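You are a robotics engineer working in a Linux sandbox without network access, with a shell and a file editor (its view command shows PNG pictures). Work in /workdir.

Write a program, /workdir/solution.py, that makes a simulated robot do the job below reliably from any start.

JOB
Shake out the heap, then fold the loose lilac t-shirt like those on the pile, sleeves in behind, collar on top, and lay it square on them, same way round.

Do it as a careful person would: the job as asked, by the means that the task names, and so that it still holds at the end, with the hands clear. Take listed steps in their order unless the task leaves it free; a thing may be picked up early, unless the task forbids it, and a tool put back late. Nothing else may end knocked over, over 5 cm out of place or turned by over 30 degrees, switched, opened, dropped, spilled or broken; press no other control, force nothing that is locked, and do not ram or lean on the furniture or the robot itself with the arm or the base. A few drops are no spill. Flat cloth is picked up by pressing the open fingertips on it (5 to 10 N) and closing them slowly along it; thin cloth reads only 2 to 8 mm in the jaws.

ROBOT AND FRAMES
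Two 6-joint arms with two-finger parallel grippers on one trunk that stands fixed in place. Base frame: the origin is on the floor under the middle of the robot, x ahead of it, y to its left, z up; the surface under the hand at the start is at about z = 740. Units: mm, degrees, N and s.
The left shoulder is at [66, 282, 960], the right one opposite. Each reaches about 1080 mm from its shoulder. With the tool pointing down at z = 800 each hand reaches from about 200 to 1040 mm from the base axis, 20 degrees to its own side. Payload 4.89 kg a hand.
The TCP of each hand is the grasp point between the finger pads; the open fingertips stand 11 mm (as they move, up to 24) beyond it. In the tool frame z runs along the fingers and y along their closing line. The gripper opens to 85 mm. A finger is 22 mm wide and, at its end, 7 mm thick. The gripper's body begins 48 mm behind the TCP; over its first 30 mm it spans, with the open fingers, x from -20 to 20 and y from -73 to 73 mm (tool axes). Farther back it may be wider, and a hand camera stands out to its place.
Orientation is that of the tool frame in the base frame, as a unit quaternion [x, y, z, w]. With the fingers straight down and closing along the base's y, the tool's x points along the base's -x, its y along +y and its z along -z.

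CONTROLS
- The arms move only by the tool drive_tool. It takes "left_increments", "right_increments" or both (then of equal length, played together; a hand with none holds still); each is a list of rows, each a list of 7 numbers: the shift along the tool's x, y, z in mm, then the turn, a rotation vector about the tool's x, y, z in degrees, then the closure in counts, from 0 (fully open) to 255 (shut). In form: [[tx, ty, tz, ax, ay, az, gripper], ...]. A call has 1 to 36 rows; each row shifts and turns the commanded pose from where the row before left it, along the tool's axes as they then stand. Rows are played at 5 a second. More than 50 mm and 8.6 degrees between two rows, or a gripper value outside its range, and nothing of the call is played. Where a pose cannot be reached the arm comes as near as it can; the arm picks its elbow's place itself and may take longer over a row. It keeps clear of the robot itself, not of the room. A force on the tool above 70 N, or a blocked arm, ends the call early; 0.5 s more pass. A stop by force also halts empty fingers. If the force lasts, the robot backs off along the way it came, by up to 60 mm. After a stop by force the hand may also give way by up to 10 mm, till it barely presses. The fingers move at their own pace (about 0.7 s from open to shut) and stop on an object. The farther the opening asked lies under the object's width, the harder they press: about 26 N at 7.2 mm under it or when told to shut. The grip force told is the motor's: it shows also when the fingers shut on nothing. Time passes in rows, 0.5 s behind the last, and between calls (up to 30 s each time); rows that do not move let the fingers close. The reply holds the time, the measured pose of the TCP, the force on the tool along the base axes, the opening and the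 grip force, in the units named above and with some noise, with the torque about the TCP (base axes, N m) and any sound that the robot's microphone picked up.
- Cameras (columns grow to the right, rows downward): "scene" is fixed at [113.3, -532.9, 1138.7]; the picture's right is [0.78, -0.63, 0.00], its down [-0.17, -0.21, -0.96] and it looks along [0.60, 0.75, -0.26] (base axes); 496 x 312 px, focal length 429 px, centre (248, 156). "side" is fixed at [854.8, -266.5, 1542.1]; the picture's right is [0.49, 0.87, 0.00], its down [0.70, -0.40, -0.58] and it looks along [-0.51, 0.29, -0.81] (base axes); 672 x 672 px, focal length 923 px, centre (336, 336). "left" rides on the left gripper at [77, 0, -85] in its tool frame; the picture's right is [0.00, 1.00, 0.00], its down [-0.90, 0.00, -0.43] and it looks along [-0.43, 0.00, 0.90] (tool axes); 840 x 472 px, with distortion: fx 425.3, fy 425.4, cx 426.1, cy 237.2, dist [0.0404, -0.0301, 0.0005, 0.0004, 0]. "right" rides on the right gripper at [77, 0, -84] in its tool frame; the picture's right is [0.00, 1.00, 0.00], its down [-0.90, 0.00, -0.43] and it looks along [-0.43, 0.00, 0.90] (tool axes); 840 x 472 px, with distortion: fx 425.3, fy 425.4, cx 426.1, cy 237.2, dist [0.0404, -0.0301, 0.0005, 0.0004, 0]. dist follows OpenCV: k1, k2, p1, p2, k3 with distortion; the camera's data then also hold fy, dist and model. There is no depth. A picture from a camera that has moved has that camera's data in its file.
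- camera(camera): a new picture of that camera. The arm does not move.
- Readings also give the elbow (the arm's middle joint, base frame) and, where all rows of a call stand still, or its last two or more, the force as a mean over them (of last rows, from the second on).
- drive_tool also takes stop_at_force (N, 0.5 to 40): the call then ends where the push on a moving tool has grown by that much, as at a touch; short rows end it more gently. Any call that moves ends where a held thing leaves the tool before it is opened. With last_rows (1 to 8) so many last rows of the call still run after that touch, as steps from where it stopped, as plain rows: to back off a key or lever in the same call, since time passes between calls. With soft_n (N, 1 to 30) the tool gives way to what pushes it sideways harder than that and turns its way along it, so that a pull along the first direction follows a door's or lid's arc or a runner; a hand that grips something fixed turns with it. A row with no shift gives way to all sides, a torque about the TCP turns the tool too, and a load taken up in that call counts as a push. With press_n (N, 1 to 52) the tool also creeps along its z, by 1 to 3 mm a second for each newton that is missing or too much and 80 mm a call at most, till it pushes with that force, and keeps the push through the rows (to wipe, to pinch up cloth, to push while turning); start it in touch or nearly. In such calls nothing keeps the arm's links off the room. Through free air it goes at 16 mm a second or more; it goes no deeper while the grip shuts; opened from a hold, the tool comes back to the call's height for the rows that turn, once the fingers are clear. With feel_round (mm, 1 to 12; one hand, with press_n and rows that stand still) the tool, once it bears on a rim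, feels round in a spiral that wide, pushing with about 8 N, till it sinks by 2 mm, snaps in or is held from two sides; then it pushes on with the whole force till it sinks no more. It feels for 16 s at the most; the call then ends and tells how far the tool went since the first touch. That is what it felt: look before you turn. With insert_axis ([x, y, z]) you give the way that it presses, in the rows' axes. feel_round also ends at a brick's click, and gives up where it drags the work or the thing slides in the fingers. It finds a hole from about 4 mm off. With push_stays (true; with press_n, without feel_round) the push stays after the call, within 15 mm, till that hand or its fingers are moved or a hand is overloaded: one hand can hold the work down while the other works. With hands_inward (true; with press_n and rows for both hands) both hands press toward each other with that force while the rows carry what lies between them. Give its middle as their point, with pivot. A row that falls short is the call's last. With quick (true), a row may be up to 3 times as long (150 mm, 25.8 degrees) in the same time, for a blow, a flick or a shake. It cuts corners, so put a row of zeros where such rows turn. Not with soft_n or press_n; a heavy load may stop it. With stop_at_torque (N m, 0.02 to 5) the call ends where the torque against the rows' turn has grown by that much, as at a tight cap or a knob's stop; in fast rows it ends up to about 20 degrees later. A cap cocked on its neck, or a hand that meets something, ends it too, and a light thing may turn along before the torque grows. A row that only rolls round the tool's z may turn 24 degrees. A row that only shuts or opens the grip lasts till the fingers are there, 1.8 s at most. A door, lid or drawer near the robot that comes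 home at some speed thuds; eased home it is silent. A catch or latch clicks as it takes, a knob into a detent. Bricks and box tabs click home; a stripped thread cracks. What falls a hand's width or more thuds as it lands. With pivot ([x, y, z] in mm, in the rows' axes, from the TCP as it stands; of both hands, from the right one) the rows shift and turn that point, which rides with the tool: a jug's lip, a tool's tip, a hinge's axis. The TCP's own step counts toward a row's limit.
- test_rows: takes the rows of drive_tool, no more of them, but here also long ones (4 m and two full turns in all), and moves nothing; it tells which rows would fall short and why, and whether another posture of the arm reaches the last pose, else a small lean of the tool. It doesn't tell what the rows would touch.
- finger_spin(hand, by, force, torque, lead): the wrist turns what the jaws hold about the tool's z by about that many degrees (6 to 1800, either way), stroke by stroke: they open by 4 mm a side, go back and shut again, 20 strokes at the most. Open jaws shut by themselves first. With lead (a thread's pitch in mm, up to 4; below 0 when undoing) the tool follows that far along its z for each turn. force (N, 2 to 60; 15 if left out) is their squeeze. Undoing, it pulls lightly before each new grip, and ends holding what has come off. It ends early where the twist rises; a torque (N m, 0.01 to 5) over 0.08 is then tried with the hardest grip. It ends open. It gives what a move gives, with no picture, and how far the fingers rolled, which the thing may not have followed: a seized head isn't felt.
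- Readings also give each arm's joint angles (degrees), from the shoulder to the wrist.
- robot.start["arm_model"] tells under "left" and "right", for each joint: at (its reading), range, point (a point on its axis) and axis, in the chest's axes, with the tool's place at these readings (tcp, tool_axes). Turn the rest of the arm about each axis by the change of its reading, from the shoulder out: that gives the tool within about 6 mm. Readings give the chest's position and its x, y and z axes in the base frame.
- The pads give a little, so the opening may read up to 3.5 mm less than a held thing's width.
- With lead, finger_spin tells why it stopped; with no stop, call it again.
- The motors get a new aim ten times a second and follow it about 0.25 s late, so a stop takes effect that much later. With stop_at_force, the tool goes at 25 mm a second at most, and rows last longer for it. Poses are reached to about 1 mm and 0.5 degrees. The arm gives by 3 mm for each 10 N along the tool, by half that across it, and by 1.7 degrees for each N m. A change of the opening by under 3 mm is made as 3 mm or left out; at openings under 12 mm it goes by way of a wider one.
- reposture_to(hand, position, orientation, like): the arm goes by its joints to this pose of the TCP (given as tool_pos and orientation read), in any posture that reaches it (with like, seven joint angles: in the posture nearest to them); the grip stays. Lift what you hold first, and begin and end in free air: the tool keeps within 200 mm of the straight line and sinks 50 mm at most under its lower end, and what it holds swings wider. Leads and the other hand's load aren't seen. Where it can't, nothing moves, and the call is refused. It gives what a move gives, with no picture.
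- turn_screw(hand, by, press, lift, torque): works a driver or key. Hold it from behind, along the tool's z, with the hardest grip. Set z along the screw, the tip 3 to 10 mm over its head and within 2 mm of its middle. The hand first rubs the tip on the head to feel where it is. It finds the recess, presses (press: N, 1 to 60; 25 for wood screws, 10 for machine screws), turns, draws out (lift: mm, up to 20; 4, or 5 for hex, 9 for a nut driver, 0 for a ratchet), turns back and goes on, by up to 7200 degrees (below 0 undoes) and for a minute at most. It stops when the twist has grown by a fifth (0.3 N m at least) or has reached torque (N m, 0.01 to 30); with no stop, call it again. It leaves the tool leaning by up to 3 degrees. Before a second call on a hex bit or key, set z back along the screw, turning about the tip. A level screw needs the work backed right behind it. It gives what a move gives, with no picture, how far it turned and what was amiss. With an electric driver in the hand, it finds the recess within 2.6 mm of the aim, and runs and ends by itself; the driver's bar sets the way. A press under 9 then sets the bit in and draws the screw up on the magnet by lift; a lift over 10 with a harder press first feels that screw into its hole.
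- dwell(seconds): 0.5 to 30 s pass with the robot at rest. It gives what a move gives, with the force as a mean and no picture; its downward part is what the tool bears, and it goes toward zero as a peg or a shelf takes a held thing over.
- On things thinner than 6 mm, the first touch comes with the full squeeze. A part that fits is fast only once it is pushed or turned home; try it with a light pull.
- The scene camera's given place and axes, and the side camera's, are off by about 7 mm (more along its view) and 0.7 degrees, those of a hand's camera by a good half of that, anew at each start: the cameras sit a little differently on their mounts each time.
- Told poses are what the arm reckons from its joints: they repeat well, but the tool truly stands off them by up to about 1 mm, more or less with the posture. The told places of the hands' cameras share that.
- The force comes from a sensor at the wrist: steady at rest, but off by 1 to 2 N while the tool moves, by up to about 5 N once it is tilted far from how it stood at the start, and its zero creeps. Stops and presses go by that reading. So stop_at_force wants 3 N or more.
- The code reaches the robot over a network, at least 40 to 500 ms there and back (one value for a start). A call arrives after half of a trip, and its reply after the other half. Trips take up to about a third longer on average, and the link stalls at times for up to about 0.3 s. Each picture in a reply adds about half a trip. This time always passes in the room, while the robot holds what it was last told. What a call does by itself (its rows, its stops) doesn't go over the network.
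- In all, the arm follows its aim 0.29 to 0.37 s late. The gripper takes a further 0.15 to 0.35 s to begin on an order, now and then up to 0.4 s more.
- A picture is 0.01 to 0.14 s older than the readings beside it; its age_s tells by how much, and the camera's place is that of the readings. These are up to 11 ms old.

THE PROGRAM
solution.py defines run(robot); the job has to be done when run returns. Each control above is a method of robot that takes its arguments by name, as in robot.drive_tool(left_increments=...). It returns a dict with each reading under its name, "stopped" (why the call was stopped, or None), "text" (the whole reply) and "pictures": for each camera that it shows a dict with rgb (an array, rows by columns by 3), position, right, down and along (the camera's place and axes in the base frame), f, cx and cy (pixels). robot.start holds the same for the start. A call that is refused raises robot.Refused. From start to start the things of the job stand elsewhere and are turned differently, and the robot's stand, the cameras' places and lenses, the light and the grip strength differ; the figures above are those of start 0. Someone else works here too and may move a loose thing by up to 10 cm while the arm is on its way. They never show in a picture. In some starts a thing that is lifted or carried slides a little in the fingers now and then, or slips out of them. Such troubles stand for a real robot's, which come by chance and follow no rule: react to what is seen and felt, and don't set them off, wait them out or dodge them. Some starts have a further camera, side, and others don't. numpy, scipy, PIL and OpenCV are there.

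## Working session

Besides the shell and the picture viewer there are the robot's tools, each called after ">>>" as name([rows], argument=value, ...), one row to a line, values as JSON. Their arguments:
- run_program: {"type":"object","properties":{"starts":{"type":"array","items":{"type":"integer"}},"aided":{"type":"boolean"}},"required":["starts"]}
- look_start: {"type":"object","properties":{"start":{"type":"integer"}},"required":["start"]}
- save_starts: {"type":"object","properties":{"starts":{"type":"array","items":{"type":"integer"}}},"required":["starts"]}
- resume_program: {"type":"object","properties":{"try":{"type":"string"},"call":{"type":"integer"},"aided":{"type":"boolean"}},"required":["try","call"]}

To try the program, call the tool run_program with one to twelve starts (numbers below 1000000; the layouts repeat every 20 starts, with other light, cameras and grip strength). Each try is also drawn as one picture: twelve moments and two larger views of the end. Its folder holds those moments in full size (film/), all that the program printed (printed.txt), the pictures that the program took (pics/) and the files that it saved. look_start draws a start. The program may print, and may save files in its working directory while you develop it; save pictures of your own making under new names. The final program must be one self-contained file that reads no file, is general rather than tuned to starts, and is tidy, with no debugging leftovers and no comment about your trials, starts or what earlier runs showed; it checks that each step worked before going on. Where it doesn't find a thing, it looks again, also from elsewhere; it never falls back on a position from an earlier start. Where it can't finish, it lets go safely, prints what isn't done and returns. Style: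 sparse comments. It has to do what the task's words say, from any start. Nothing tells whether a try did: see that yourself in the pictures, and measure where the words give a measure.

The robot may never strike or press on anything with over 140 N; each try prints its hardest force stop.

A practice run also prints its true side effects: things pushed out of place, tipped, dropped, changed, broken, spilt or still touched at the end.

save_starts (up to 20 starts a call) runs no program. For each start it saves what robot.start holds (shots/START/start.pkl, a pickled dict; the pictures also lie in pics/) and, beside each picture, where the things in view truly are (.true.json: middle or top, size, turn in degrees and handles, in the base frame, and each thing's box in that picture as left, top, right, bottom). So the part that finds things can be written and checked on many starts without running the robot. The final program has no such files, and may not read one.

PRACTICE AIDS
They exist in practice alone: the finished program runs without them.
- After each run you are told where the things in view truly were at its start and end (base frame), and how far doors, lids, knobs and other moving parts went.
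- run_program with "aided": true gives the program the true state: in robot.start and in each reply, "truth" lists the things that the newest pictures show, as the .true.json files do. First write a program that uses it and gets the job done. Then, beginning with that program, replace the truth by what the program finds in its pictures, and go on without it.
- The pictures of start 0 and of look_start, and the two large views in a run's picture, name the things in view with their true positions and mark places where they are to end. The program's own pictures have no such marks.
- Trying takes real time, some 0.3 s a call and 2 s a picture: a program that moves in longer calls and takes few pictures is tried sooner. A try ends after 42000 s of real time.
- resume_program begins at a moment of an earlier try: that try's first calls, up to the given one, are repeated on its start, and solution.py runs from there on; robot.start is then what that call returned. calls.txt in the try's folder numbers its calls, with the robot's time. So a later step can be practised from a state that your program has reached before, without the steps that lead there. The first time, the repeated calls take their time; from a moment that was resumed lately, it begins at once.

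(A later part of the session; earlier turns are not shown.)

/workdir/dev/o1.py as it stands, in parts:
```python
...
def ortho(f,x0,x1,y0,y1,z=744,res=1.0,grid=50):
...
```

```bash
cd /workdir; cat runs/013_start5/printed.txt | cut -c1-330; ls runs/013_start5/pics | grep png
```

```text
key 7746 {'longer': 6, 'grip_kind': 'fold', 'grip_opening': 46}
6 t5 r20 survey | truth [[406, 44, 744], [510, 71, 742], [419, -73, 752], [431, 112, 741]] neck [609.0, 21.0, 745.0] open 0.12 top 884.0
6 t5 r20 corners [(408 34 119) (434 -91 102) (589 -42 112) (655 111 112) (586 168 123) (413 120 136)] 0
6 t5 r20 tip [434. -92.]
9 t13 r268 pressed {r:0.3} | r [448. -72. 739.] gap 56.4 grip 0 F [ 0. -0.1 1.2]
10 t15 r414 pressed {r:0.3} | r [448. -72. 738.] gap 56.8 grip 2 F [-1.2 -0.7 6.6]
11 t18 r571 pinched | r [448. -72. 743.] gap 6.4 grip 18 F [-0.3 1.1 5.7]
15 t32 r1701 trail [ 605.5 -109.3] 730 | truth [[627, -113, 742], [597, -295, 763], [516, -539, 1043], [540, -251, 741]] neck [487.0, -503.0, 774.0] open 0.2 top 1076.0
18 t39 r2377 pressed {l:-0.1} | l [ 610. -130. 739.] gap 46.8 grip 1 F [-0.3 0.3 6.8] r [ 533. -537. 1049.] gap 6.0 grip 18 F [-0.5 0. -0.4]
19 t42 r2700 pinched | l [ 611. -130. 742.] gap 4.0 grip 30 F [0.9 0.2 5.7] r [ 533. -537. 1049.] gap 6.0 grip 18 F [-0.4 0. -0.6]
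21 t48 r3315 taut 672 0.35
22 t50 r3494 taut 704 0.55
23 t52 r3635 taut 736 0.8
24 t53 r3753 taut 768 2.05
30 t68 r4787 survey | truth [[356, 201, 742], [583, -94, 742], [338, -572, 752], [731, -80, 741]] neck [603.0, -420.0, 742.0] open 0.6 top 778.0
30 t68 r4787 corners [(348 -589 50) (565 -486 126) (674 -381 128) (742 -65 110) (647 -34 118) (353 207 82) (301 -453 124)] 0
32 t73 r4800 shift left [0. 6.]
33 t73 r4804 shift right [-2. 12.]
35 t79 r4945 pressed {l:-0.3 r:-0.4} | l [725. -69. 740.] gap 46.8 grip 1 F [-0.8 0.2 6.4] r [ 343. -558. 738.] gap 46.8 grip 1 F [-0.8 1.7 7.7]
36 t85 r5346 pinched | l [725. -69. 742.] gap 4.4 grip 5 F [-0.6 0.8 5.9] r [ 342. -557. 740.] gap 3.6 grip 30 F [0.7 0.3 3.7]
38 t90 r5625 taut 628 2.22e-16
39 t92 r5695 taut 660 0.3
40 t94 r5782 taut 692 1.35
41 t95 r5858 taut 724 3.95
47 t109 r6390 survey | truth [[827, 79, 742], [829, -397, 743], [331, -525, 754], [359, 154, 748]] neck [438.0, -199.0, 759.0] open 0.75 top 775.0
47 t109 r6390 corners [(327 -531 70) (426 -478 124) (833 -397 101) (836 66 93) (438 107 107) (354 173 64)] 1
49 t113 r6399 shift left [-4. 10.]
50 t113 r6402 shift right [0. 8.]
52 t118 r6497 pressed {l:0.8 r:1.3} | l [820. 63. 740.] gap 46.8 grip 2 F [-0.8 0.3 5.8] r [ 820. -376. 740.] gap 46.4 grip 2 F [-1.3 0. 5.8]
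53 t120 r6577 pinched | l [820. 62. 742.] gap 2.4 grip 30 F [-1.9 -0.1 7.4] r [ 820. -375. 743.] gap 3.2 grip 30 F [-0.8 -0.1 5.7]
55 t125 r6768 taut 432 0.35
56 t127 r6839 taut 464 1.4
57 t129 r6932 taut 496 4.05
58 t132 r7087 hem hold 470 | truth [[827, 79, 742], [829, -397, 743], [331, -525, 754], [359, 154, 748]] neck [438.0, -199.0, 759.0] open 0.75 top 775.0
63 t145 r7596 survey | truth [[926, 154, 742], [942, -325, 747], [379, -363, 741], [365, 136, 741]] neck [281.0, -122.0, 742.0] open 0.91 top 769.0
63 t145 r7596 flat [ 270.9 -120.4] 2.39 666 0.019 [-61. 209. 299. 282. 264. 239. 239. 238. 238. 237. 239. 238.] [ -91. -231. -304. -280. -261. -237. -238. -238. -239. -237. -238. -242.]
65 t150 r7607 shift left [-8. 2.]
66 t150 r7610 shift right [ 6. 12.]
68 t154 r7744 pressed {l:0.6 r:1.1} | l [897. 133. 747.] gap 41.6 grip 0 F [-1.5 -0.8 1.4] r [376. 182. 749.] gap 42.4 grip 0 F [-1.6 -0.2 3.8]
69 t157 r7846 pressed {l:0.6 r:1.1} | l [898. 133. 746.] gap 42.0 grip 0 F [-1.3 -0.8 3.7] r [376. 183. 749.] gap 42.4 grip 1 F [-1.6 -1.2 5.5]
70 t159 r7945 pinched | l [898. 133. 747.] gap 2.4 grip 30 F [-1.6 -1.2 5.5] r [377. 182. 750.] gap 3.6 grip 30 F [-0.5 -0.9 5.9]
76 t171 r8478 survey | truth [[935, -17, 764], [945, -294, 748], [390, -356, 741], [368, -66, 757]] neck [283.0, -115.0, 742.0] open 0.7 top 779.0
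76 t171 r8478 half 23.5 [121.4 127.5] [ 79. 145. 143. 144. 144. 149. 149. 150. 150. 149. 149. 144.] [ -81. -209. -296. -274. -251. -221. -220. -216. -213. -209. -208. -210.]
78 t176 r8489 shift right [6. 8.]
79 t176 r8492 shift left [2. 0.]
81 t182 r8653 pressed {r:0.3 l:1} | l [ 395. -387. 748.] gap 42.4 grip 1 F [-0.9 -0.7 5.3] r [ 928. -281. 748.] gap 41.6 grip 0 F [-1.3 0.4 0.8]
82 t184 r8784 pressed {r:0.3 l:1} | l [ 395. -388. 748.] gap 42.4 grip 1 F [-1.2 -0.3 5.5] r [ 929. -282. 747.] gap 42.0 grip 0 F [-2.4 0.7 4.6]
83 t186 r8886 pinched | l [ 396. -387. 750.] gap 2.4 grip 30 F [ 0.9 -0.6 6.8] r [ 929. -281. 748.] gap 3.2 grip 30 F [-1.8 1.1 6. ]
89 t196 r9309 survey | truth [[935, -19, 760], [942, -196, 767], [380, -213, 755], [369, -70, 757]] neck [283.0, -116.0, 742.0] open 0.54 top 779.0
89 t196 r9309 strip left 62 6.15 [-62. 140. 137. 137. 137. 139. 141. 142. 144. 146. 148. 148.] [ -86. -128. -134. -137. -139. -141. -143. -143. -144. -144. -140. -132.]
91 t201 r9320 shift left [-4. 6.]
92 t201 r9324 shift right [0. 6.]
94 t206 r9454 pressed {l:-0.1 r:0} | l [299. 7. 741.] gap 48.4 grip 1 F [-0.9 0.8 5. ] r [ 307. -220. 741.] gap 48.8 grip 0 F [-0.6 0.1 5.5]
95 t209 r9754 pinched | l [299. 6. 744.] gap 5.2 grip 30 F [0.4 0.1 5.8] r [ 307. -219. 744.] gap 4.4 grip 30 F [0.7 1.5 5.5]
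97 t212 r9994 across 671 29.3 450 491 | l [ 351. 9. 1118.] gap 4.8 grip 29 F [-0.2 -0.4 -0.7] r [ 357. -219. 1118.] gap 4.0 grip 30 F [-0.5 0.6 -0.7]
103 t224 r10771 survey | truth [[743, -34, 749], [753, -196, 743], [658, -214, 750], [654, -25, 749]] neck [796.0, -108.0, 743.0] open 0.29 top 790.0
103 t224 r10771 packet 352 24.8 {l:[356.8 124. ] r:[ 310.8 -126. ]} [ 85. 143. 147. 149. 149. 149. 137. 97.] [ -93. -141. -147. -149. -149. -149. -145. -107.] 0.106
105 t229 r10784 shift left [-2. 10.]
106 t229 r10787 shift right [2. 4.]
108 t235 r11154 pressed {l:0 r:-0.4} | l [467. 17. 745.] gap 46.4 grip 0 F [-0.9 0.7 4.3] r [ 470. -224. 746.] gap 46.0 grip 1 F [-1.3 0. 4.3]
109 t237 r11350 pinched | l [467. 16. 746.] gap 2.0 grip 30 F [-1.3 0.6 7.2] r [ 470. -225. 750.] gap 6.4 grip 30 F [ 0.3 -1.5 12.7]
110 t244 r11796 hanging 0 | l [ 653. 543. 1135.] gap 1.6 grip 31 F [-0.3 -0.4 -0.3] r [ 670. 301. 1132.] gap 5.6 grip 30 F [-1.7 -0.8 0.5]
112 t249 r12072 scene
116 t255 r12357 inspect | truth [[596, 592, 748], [614, 324, 785], [583, 332, 786], [576, 575, 782]] neck [679.0, 382.0, 768.0] open 0.34 top 819.0 corners [[319.0, 522.0, 785.0], [327.0, 255.0, 795.0], [647.0, 246.0, 791.0], [630.0, 618.0, 777.0]] centre [496.0, 412.0, 790.0]
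116 t255 r12357 scene
000_left.png
000_right.png
000_scene.png
000_side.png
002_left.png
003_right.png
006_left.png
007_right.png
020_left.png
039_left.png
040_right.png
043_left.png
044_right.png
062_left.png
064_right.png
066_left.png
067_right.png
083_left.png
084_right.png
087_left.png
088_right.png
099_left.png
100_right.png
102_right.png
103_left.png
114_left.png
115_right.png
117_left.png
118_right.png
124_left.png
130_left.png
131_right.png
134_left.png
135_right.png
141_scene.png
143_scene.png
146_left.png
147_scene.png
```

View /workdir/runs/013_start5/film.png

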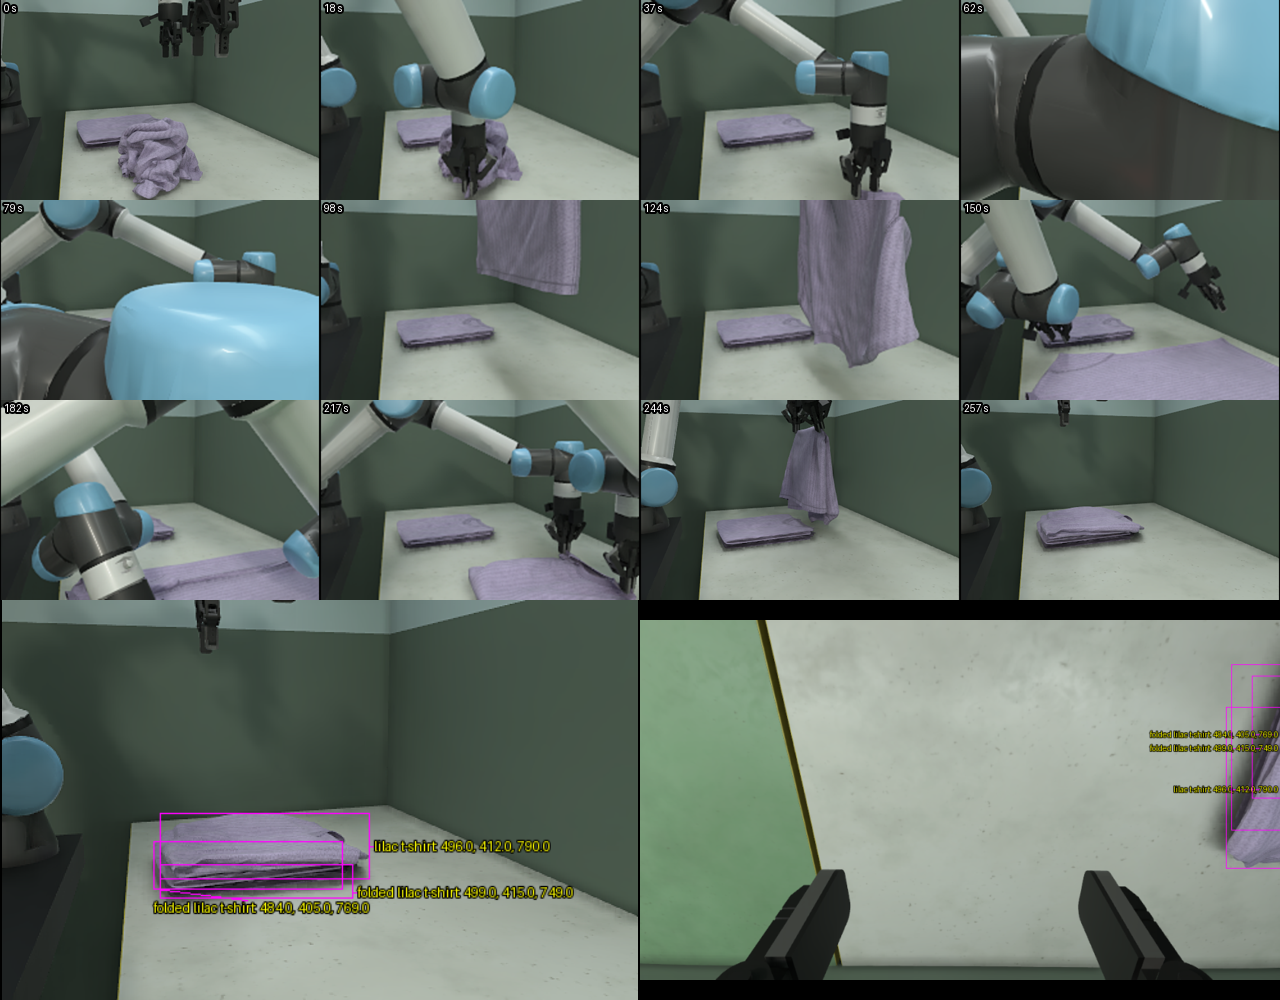

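View /workdir/runs/013_start13/film.png

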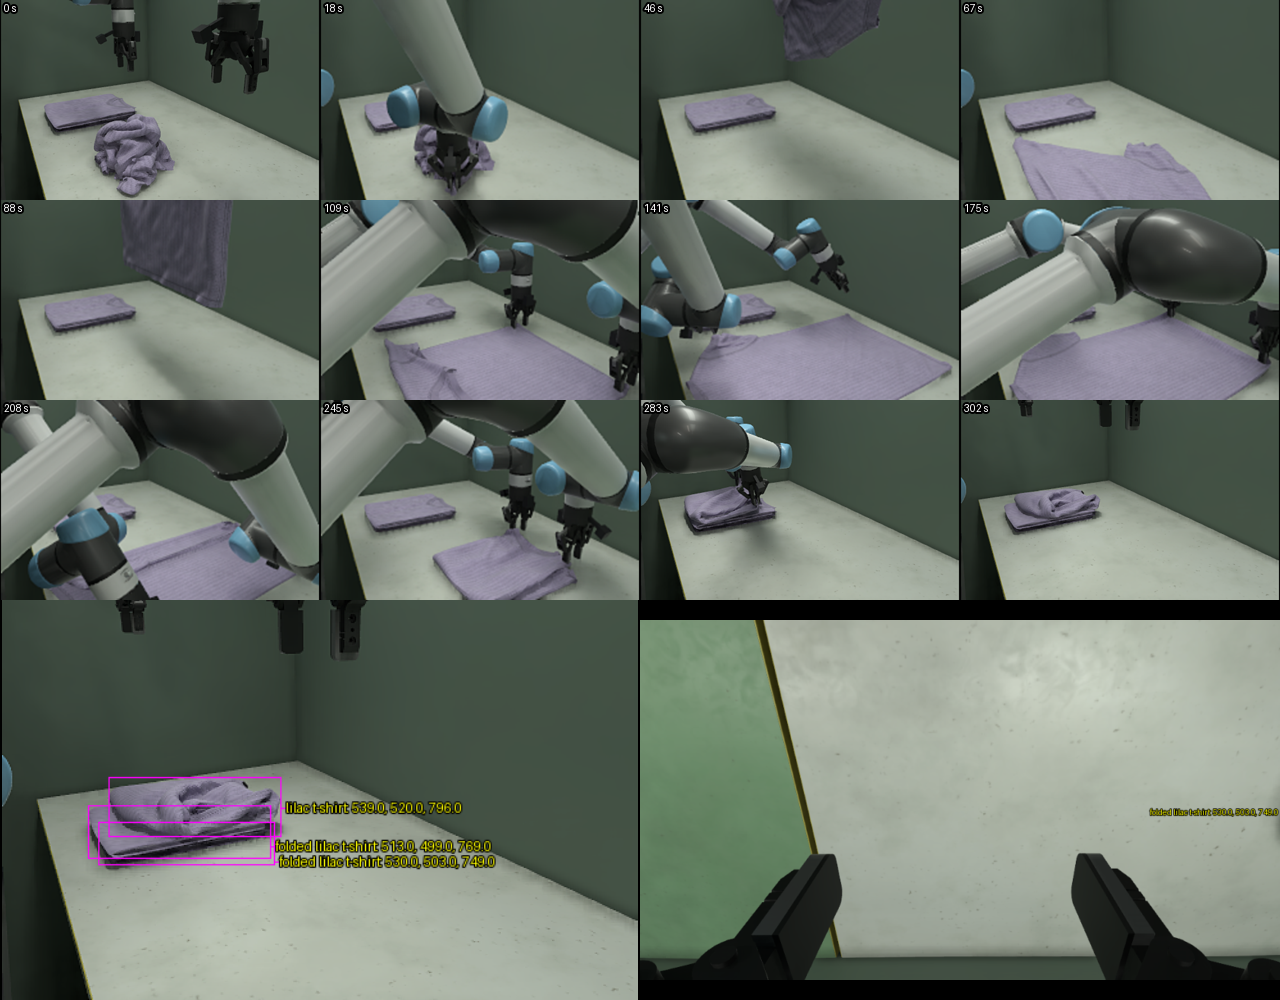

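```bash
cd /workdir/dev; cat o1.py o2.py; cat ../runs/013_start13/printed.txt | tail -32 | cut -c1-330; ls ../runs/013_start13/pics | grep png | tail -24
```

```text
import sys, json, numpy as np, cv2
exec(open('a_motion.py').read()); exec(open('b_vision.py').read())
def load(f):
    j=json.load(open(f[:-4]+'.json')); j={k:(np.array(v,float) if isinstance(v,list) else v) for k,v in j.items()}
    j['rgb']=cv2.imread(f)[...,::-1]; return j
def ortho(f,x0,x1,y0,y1,z=744,res=1.0,grid=50):
    p=load(f)
    X,Y=np.meshgrid(np.arange(x1,x0,-res),np.arange(y1,y0,-res),indexing='ij')
    uv=project(p,np.dstack([X,Y,np.full(X.shape,z)])).astype(np.float32)
    im=cv2.remap(np.ascontiguousarray(p['rgb'][...,::-1]),uv[...,0],uv[...,1],cv2.INTER_CUBIC)
    if grid:
      for x in range(int(np.ceil(x0/grid))*grid,int(x1),grid):
        r=int((x1-x)/res); im[r,::4]=(0,200,255); cv2.putText(im,str(x),(0,r-2),0,0.35,(0,0,200),1)
      for y in range(int(np.ceil(y0/grid))*grid,int(y1),grid):
        c=min(int((y1-y)/res),im.shape[1]-1); im[::4,c]=(0,200,255); cv2.putText(im,str(y),(c+1,10),0,0.35,(0,0,200),1)
    return im
if __name__=='__main__':
    R='/workdir/runs/007_start'
    rows=[]
    for s,fs in (('0',['082','096','111']),('13',['084','098','110'])):
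        rows.append(np.hstack([ortho(R+s+'/pics/'+f+'_right.png',210,960,-370,330,res=1.1) for f in fs]))
    cv2.imwrite('m.png',np.vstack(rows))
exec(open('o1.py').read().split("if __name__")[0])
R='/workdir/runs/007_start'
def box(im,x1,y1,res,c,yaw,col):
    u=toward(yaw); v=toward(yaw+90)
    P=np.array([c+a*143*u+b*186*v for a,b in ((1,1),(1,-1),(-1,-1),(-1,1))])
    cv2.polylines(im,[np.round(np.c_[(y1-P[:,1])/res,(x1-P[:,0])/res]).astype(np.int32)],True,col,1)
a=ortho(R+'13/pics/127_right.png',380,820,-240,160,z=752,res=.6)
b=ortho(R+'13/pics/126_left.png',300,740,300,700,z=772,res=.6); box(b,740,700,.6,np.array([513,499]),-90,(0,0,255)); box(b,740,700,.6,np.array([530,503]),-92,(0,255,0))
c=ortho(R+'7/pics/057_left.png',370,810,335,735,z=772,res=.6); box(c,810,735,.6,np.array([581,535]),-88,(0,0,255)); box(c,810,735,.6,np.array([597,542]),-90,(0,255,0))
d=ortho(R+'13/pics/129_left.png',640,810,-100,140,z=752,res=.3)
e=ortho(R+'13/pics/130_right.png',640,810,-220,20,z=752,res=.3)
top=np.hstack([a,b,c]); bot=np.hstack([d,e]); bot=np.pad(bot,((0,0),(0,top.shape[1]-bot.shape[1]),(0,0)))
cv2.imwrite('m.png',np.vstack([top,bot]))
102 t210 r9063 pressed {r:1 l:0.8} | l [ 401. -335. 748.] gap 42.6 grip 0 F [-1.5 -1. 4.1] r [ 909. -221. 747.] gap 42.2 grip 0 F [ 0.5 -1.4 3.2]
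103 t212 r9139 pressed {r:1 l:0.8} | l [ 402. -335. 748.] gap 42.6 grip 0 F [-2.2 -0.4 5.6] r [ 910. -221. 747.] gap 42.6 grip 1 F [ 0.6 -1.9 6.2]
104 t214 r9221 pinched | l [ 402. -335. 750.] gap 2.3 grip 26 F [ 1.1 -0.5 8. ] r [ 910. -220. 749.] gap 3.0 grip 25 F [-0.5 -1.6 7. ]
110 t223 r9687 survey | truth [[923, 48, 775], [945, -131, 766], [374, -136, 755], [387, 37, 754]] neck [279.0, -53.0, 742.0] open 0.54 top 780.0
110 t223 r9687 strip left 62 4 [ 91. 145. 143. 139. 139. 141. 144. 144. 146. 146. 145. 140.] [ -72. -134. -140. -141. -143. -145. -145. -145. -145. -145. -145. -149.]
112 t226 r9695 shift left [4. 6.]
113 t226 r9698 shift right [4. 8.]
115 t230 r9879 pressed {l:-0.6 r:1.2} | l [298. 53. 741.] gap 48.6 grip 2 F [0.2 0.7 5.5] r [ 316. -179. 742.] gap 48.3 grip 1 F [-0.5 0.4 2.7]
116 t232 r9989 pressed {l:-0.6 r:1.2} | l [298. 53. 741.] gap 48.6 grip 1 F [-0.1 0.8 5.5] r [ 316. -179. 741.] gap 48.3 grip 0 F [-1.1 0. 6.1]
117 t236 r10342 pinched | l [298. 52. 745.] gap 3.0 grip 26 F [ 0.6 -0.8 6.4] r [ 316. -179. 745.] gap 5.7 grip 16 F [-0.5 0.4 5.1]
119 t239 r10554 across 672 41.6 470 482 | l [ 350. 57. 1098.] gap 3.0 grip 26 F [ 0. -0.7 -0.9] r [ 363. -177. 1099.] gap 5.3 grip 16 F [ 0.6 0.7 -1.1]
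125 t249 r11302 survey | truth [[752, 20, 755], [758, -171, 754], [667, -163, 755], [637, 47, 753]] neck [775.0, -7.0, 742.0] open 0.29 top 786.0
125 t249 r11302 packet 348 10.5 {l:[330.6 131.5] r:[ 310.3 -130.5]} [145. 148. 147. 148. 150. 153. 158. 3.] [ -67. -146. -147. -149. -152. -153. -154. -91.] 0.0957
127 t254 r11314 shift left [0. 2.]
128 t254 r11316 shift right [4. 2.]
130 t258 r11573 pressed {l:-0.5 r:0.4} | l [737. 73. 741.] gap 67.6 grip 3 F [-2.3 -0.1 7.1] r [ 728. -191. 738.] gap 66.5 grip 1 F [ 0.5 -0.3 2.2]
131 t261 r11764 pressed {l:-0.5 r:0.4} | l [737. 73. 740.] gap 68.0 grip 4 F [-2.6 -0.6 7.9] r [ 728. -191. 736.] gap 67.6 grip 3 F [-1.3 -0.3 8.5]
132 t265 r12057 pinched | l [739. 73. 748.] gap 9.1 grip 24 F [-0.2 0.4 9.9] r [ 729. -191. 744.] gap 6.8 grip 20 F [-0.9 0. 8.4]
134 t267 r12252 lifted left 302 134 44.2 230 0
135 t267 r12292 lifted right 285 -130 42.1 195 0
135 t267 r12292 scene
   STOP 137 stopped in row 21 (left hand): the arm was blocked (arm near the other arm); the commanded pose is now the measured one
   TEXT 137 left hand out of reach, approached as far as the arm can: row 21 (row 21: the arm would meet the other arm; short by 11.0 mm and 0.0 degrees)
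   TEXT 137 right hand out of reach, approached as far as the arm can: row 21 (row 21: the arm would meet the other arm; short by 11.0 mm and 0.0 degrees)
   STOP 138 stopped in row 13 (left hand): the arm was blocked (arm near the other arm); the commanded pose is now the measured one
139 t277 r12755 hanging {l:[260 134] r:[245 -130]} [-14. 2.] 0 | l [ 332. 617. 1082.] gap 8.7 grip 23 F [-0.5 0.4 -2.2] r [ 316. 353. 1082.] gap 6.8 grip 20 F [-0.3 -0.5 -0.2]
   TEXT 141 left hand out of reach, approached as far as the arm can: row 2 (row 2: the arm would meet the other arm; short by 5.0 mm and 0.0 degrees)
142 t283 r13027 scene
146 t289 r13191 inspect | truth [[632, 575, 801], [623, 388, 808], [498, 413, 788], [509, 602, 792]] neck [629.0, 550.0, 788.0] open 0.27 top 834.0 corners [[346.0, 645.0, 786.0], [351.0, 354.0, 802.0], [617.0, 349.0, 793.0], [635.0, 659.0, 803.0]] centre [487.0, 516.0, 795.0]
146 t289 r13191 scene
151 t301 r13452 inspect | truth [[647, 577, 782], [693, 416, 779], [547, 422, 801], [544, 605, 790]] neck [645.0, 549.0, 781.0] open 0.24 top 844.0 corners [[385.0, 633.0, 795.0], [467.0, 353.0, 809.0], [694.0, 390.0, 804.0], [698.0, 649.0, 760.0]] centre [539.0, 520.0, 796.0]
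151 t301 r13452 scene
112_right.png
121_left.png
122_right.png
124_right.png
125_left.png
136_left.png
137_right.png
139_left.png
140_right.png
147_left.png
153_left.png
154_right.png
156_left.png
157_right.png
164_left.png
165_right.png
166_scene.png
169_left.png
170_scene.png
173_scene.png
176_left.png
177_scene.png
181_left.png
182_scene.png
```

```bash
cd /workdir/dev; cat > o3.py <<'E'
exec(open('o1.py').read().split("if __name__")[0])
R='/workdir/runs/013_start'
a=ortho(R+'5/pics/115_right.png',240,980,-320,100,z=750,res=1.2)
b=ortho(R+'5/pics/131_right.png',240,980,-320,100,z=756,res=1.2)
c=ortho(R+'13/pics/137_right.png',240,980,-270,150,z=750,res=1.2)
d=ortho(R+'13/pics/154_right.png',240,980,-270,150,z=756,res=1.2)
top=np.hstack([a,b,c,d])
e=ortho(R+'5/pics/146_left.png',240,760,170,690,z=785,res=1.2)
f=ortho(R+'13/pics/176_left.png',260,780,240,760,z=785,res=1.2)
g=ortho(R+'13/pics/153_left.png',260,780,240,760,z=775,res=1.2)
bot=np.hstack([e,f,g]); bot=np.pad(bot,((0,0),(0,top.shape[1]-bot.shape[1]),(0,0)))
cv2.imwrite('m.png',np.vstack([top,bot]))
E
python3 o3.py
```

```text
(no output)
```

View /workdir/dev/m.png

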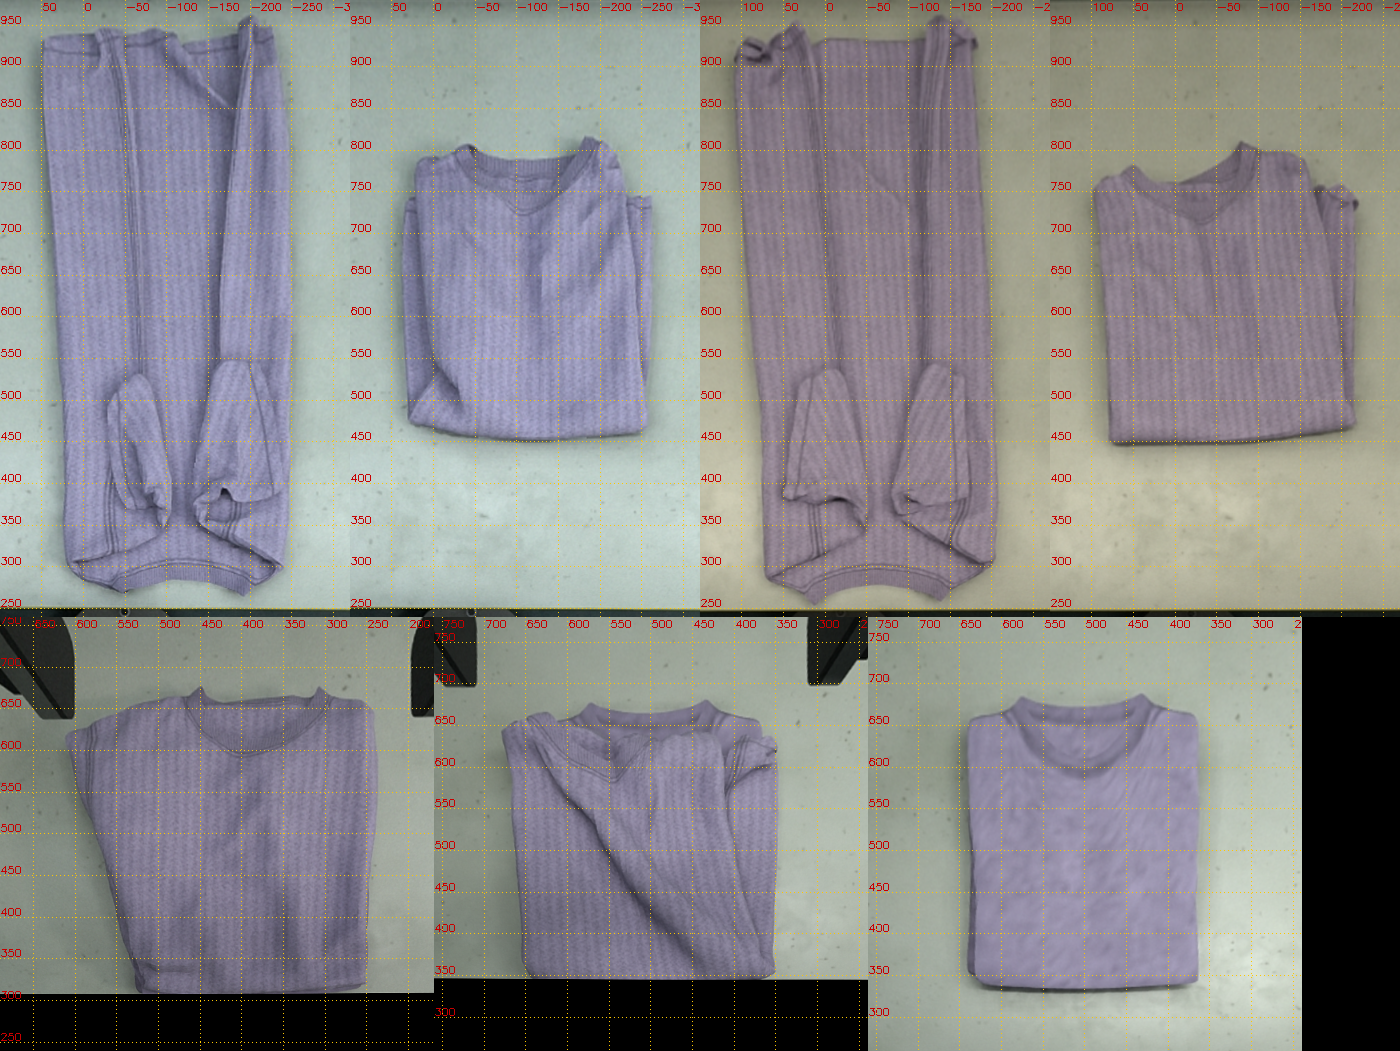

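```bash
cd /workdir/dev; cat > o4.py <<'E'
exec(open('o1.py').read().split("if __name__")[0])
R='/workdir/runs/013_start'
def z(f,b,k):
    im=cv2.imread(f); print(im.shape); im=im[b[1]:b[3],b[0]:b[2]]; im=cv2.resize(im,None,fx=k,fy=k,interpolation=cv2.INTER_CUBIC)
    return np.clip((im.astype(float)-30)*1.7,0,255).astype(np.uint8)
a=z(R+'5/pics/141_scene.png',(90,0,330,260),2.6)
b=z(R+'13/pics/170_scene.png',(0,0,240,260),2.6)
c=z(R+'5/pics/134_left.png',(0,0,840,472),.742); d=z(R+'5/pics/135_right.png',(0,0,840,472),.742)
top=np.hstack([a,b]); bot=np.hstack([c,d]); bot=np.pad(bot,((0,0),(0,top.shape[1]-bot.shape[1]),(0,0)))
cv2.imwrite('m.png',np.vstack([top,bot]))
E
python3 o4.py
```

```text
(312, 496, 3)
(312, 496, 3)
(472, 840, 3)
(472, 840, 3)
```

View /workdir/dev/m.png

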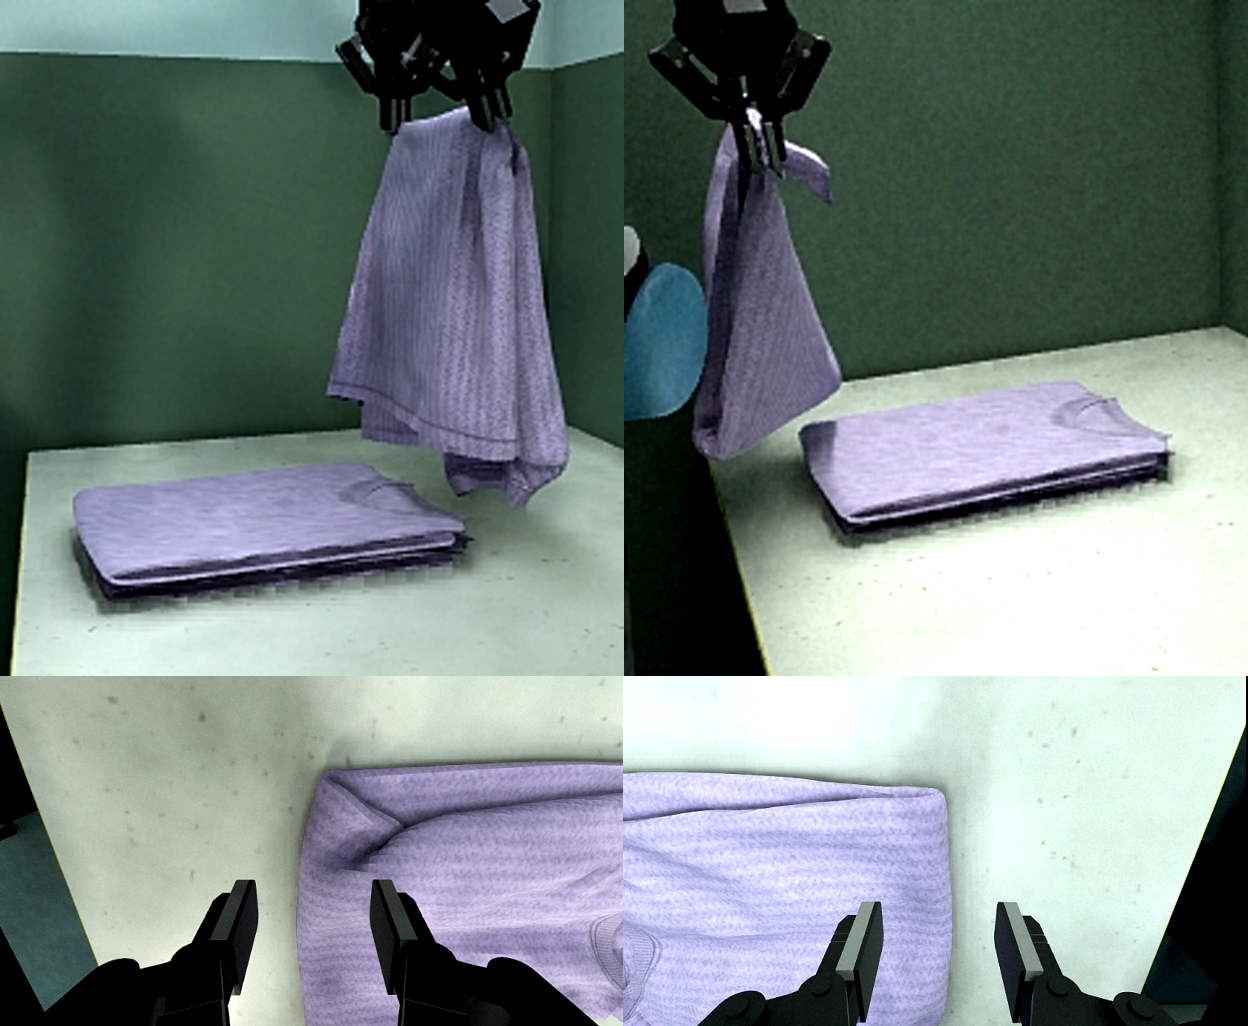

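```bash
cd /workdir; cut -c1-260 runs/013_start5/calls.txt | head -125
```

```text
1 2.6 s drive_tool
2 3.0 s camera
3 3.7 s camera
4 5.2 s drive_tool
5 5.6 s camera
6 6.2 s camera
7 8.6 s drive_tool
8 11.3 s drive_tool
9 13.2 s drive_tool
10 15.4 s drive_tool
11 18.2 s drive_tool
12 21.6 s drive_tool
13 26.4 s drive_tool
14 31.7 s drive_tool
15 32.1 s camera
16 34.5 s drive_tool
17 37.1 s drive_tool
18 38.9 s drive_tool
19 42.0 s drive_tool
20 46.9 s drive_tool
21 48.4 s drive_tool
22 50.1 s drive_tool
23 51.7 s drive_tool
24 53.3 s drive_tool
25 56.8 s drive_tool
26 62.4 s drive_tool
27 64.5 s drive_tool
28 67.8 s drive_tool
29 68.2 s camera
30 68.8 s camera
31 73.1 s drive_tool
32 73.5 s camera
33 74.2 s camera
34 77.2 s drive_tool
35 79.1 s drive_tool
36 85.1 s drive_tool
37 88.9 s drive_tool
38 90.5 s drive_tool
39 92.1 s drive_tool
40 93.7 s drive_tool
41 95.3 s drive_tool
42 98.5 s drive_tool
43 104.2 s drive_tool
44 106.0 s drive_tool
45 109.3 s drive_tool
46 109.8 s camera
47 110.4 s camera
48 113.2 s drive_tool
49 113.6 s camera
50 114.2 s camera
51 116.3 s drive_tool
52 118.1 s drive_tool
53 120.0 s drive_tool
54 123.7 s drive_tool
55 125.4 s drive_tool
56 127.0 s drive_tool
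57 128.7 s drive_tool
58 131.9 s drive_tool
59 139.3 s drive_tool
60 141.5 s drive_tool
61 145.0 s drive_tool
62 145.4 s camera
63 146.1 s camera
64 149.6 s drive_tool
65 150.0 s camera
66 150.6 s camera
67 152.7 s drive_tool
68 154.5 s drive_tool
69 156.7 s drive_tool
70 158.6 s drive_tool
71 162.0 s drive_tool
72 165.1 s drive_tool
73 166.6 s drive_tool
74 171.1 s drive_tool
75 171.5 s camera
76 172.1 s camera
77 175.6 s drive_tool
78 176.1 s camera
79 176.8 s camera
80 179.7 s drive_tool
81 181.6 s drive_tool
82 183.8 s drive_tool
83 185.8 s drive_tool
84 188.8 s drive_tool
85 191.1 s drive_tool
86 192.6 s drive_tool
87 196.1 s drive_tool
88 196.5 s camera
89 197.2 s camera
90 200.6 s drive_tool
91 201.0 s camera
92 201.7 s camera
93 203.8 s drive_tool
94 205.7 s drive_tool
95 209.0 s drive_tool
96 212.0 s drive_tool
97 212.3 s camera
98 216.9 s drive_tool
99 218.7 s drive_tool
100 220.2 s drive_tool
101 224.4 s drive_tool
102 224.8 s camera
103 225.5 s camera
104 228.9 s drive_tool
105 229.3 s camera
106 230.2 s camera
107 233.1 s drive_tool
108 235.0 s drive_tool
109 237.0 s drive_tool
110 243.7 s drive_tool
111 244.0 s camera
112 248.7 s drive_tool
113 249.1 s camera
114 251.0 s drive_tool
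115 255.1 s drive_tool
116 255.5 s camera
117 256.3 s camera
```

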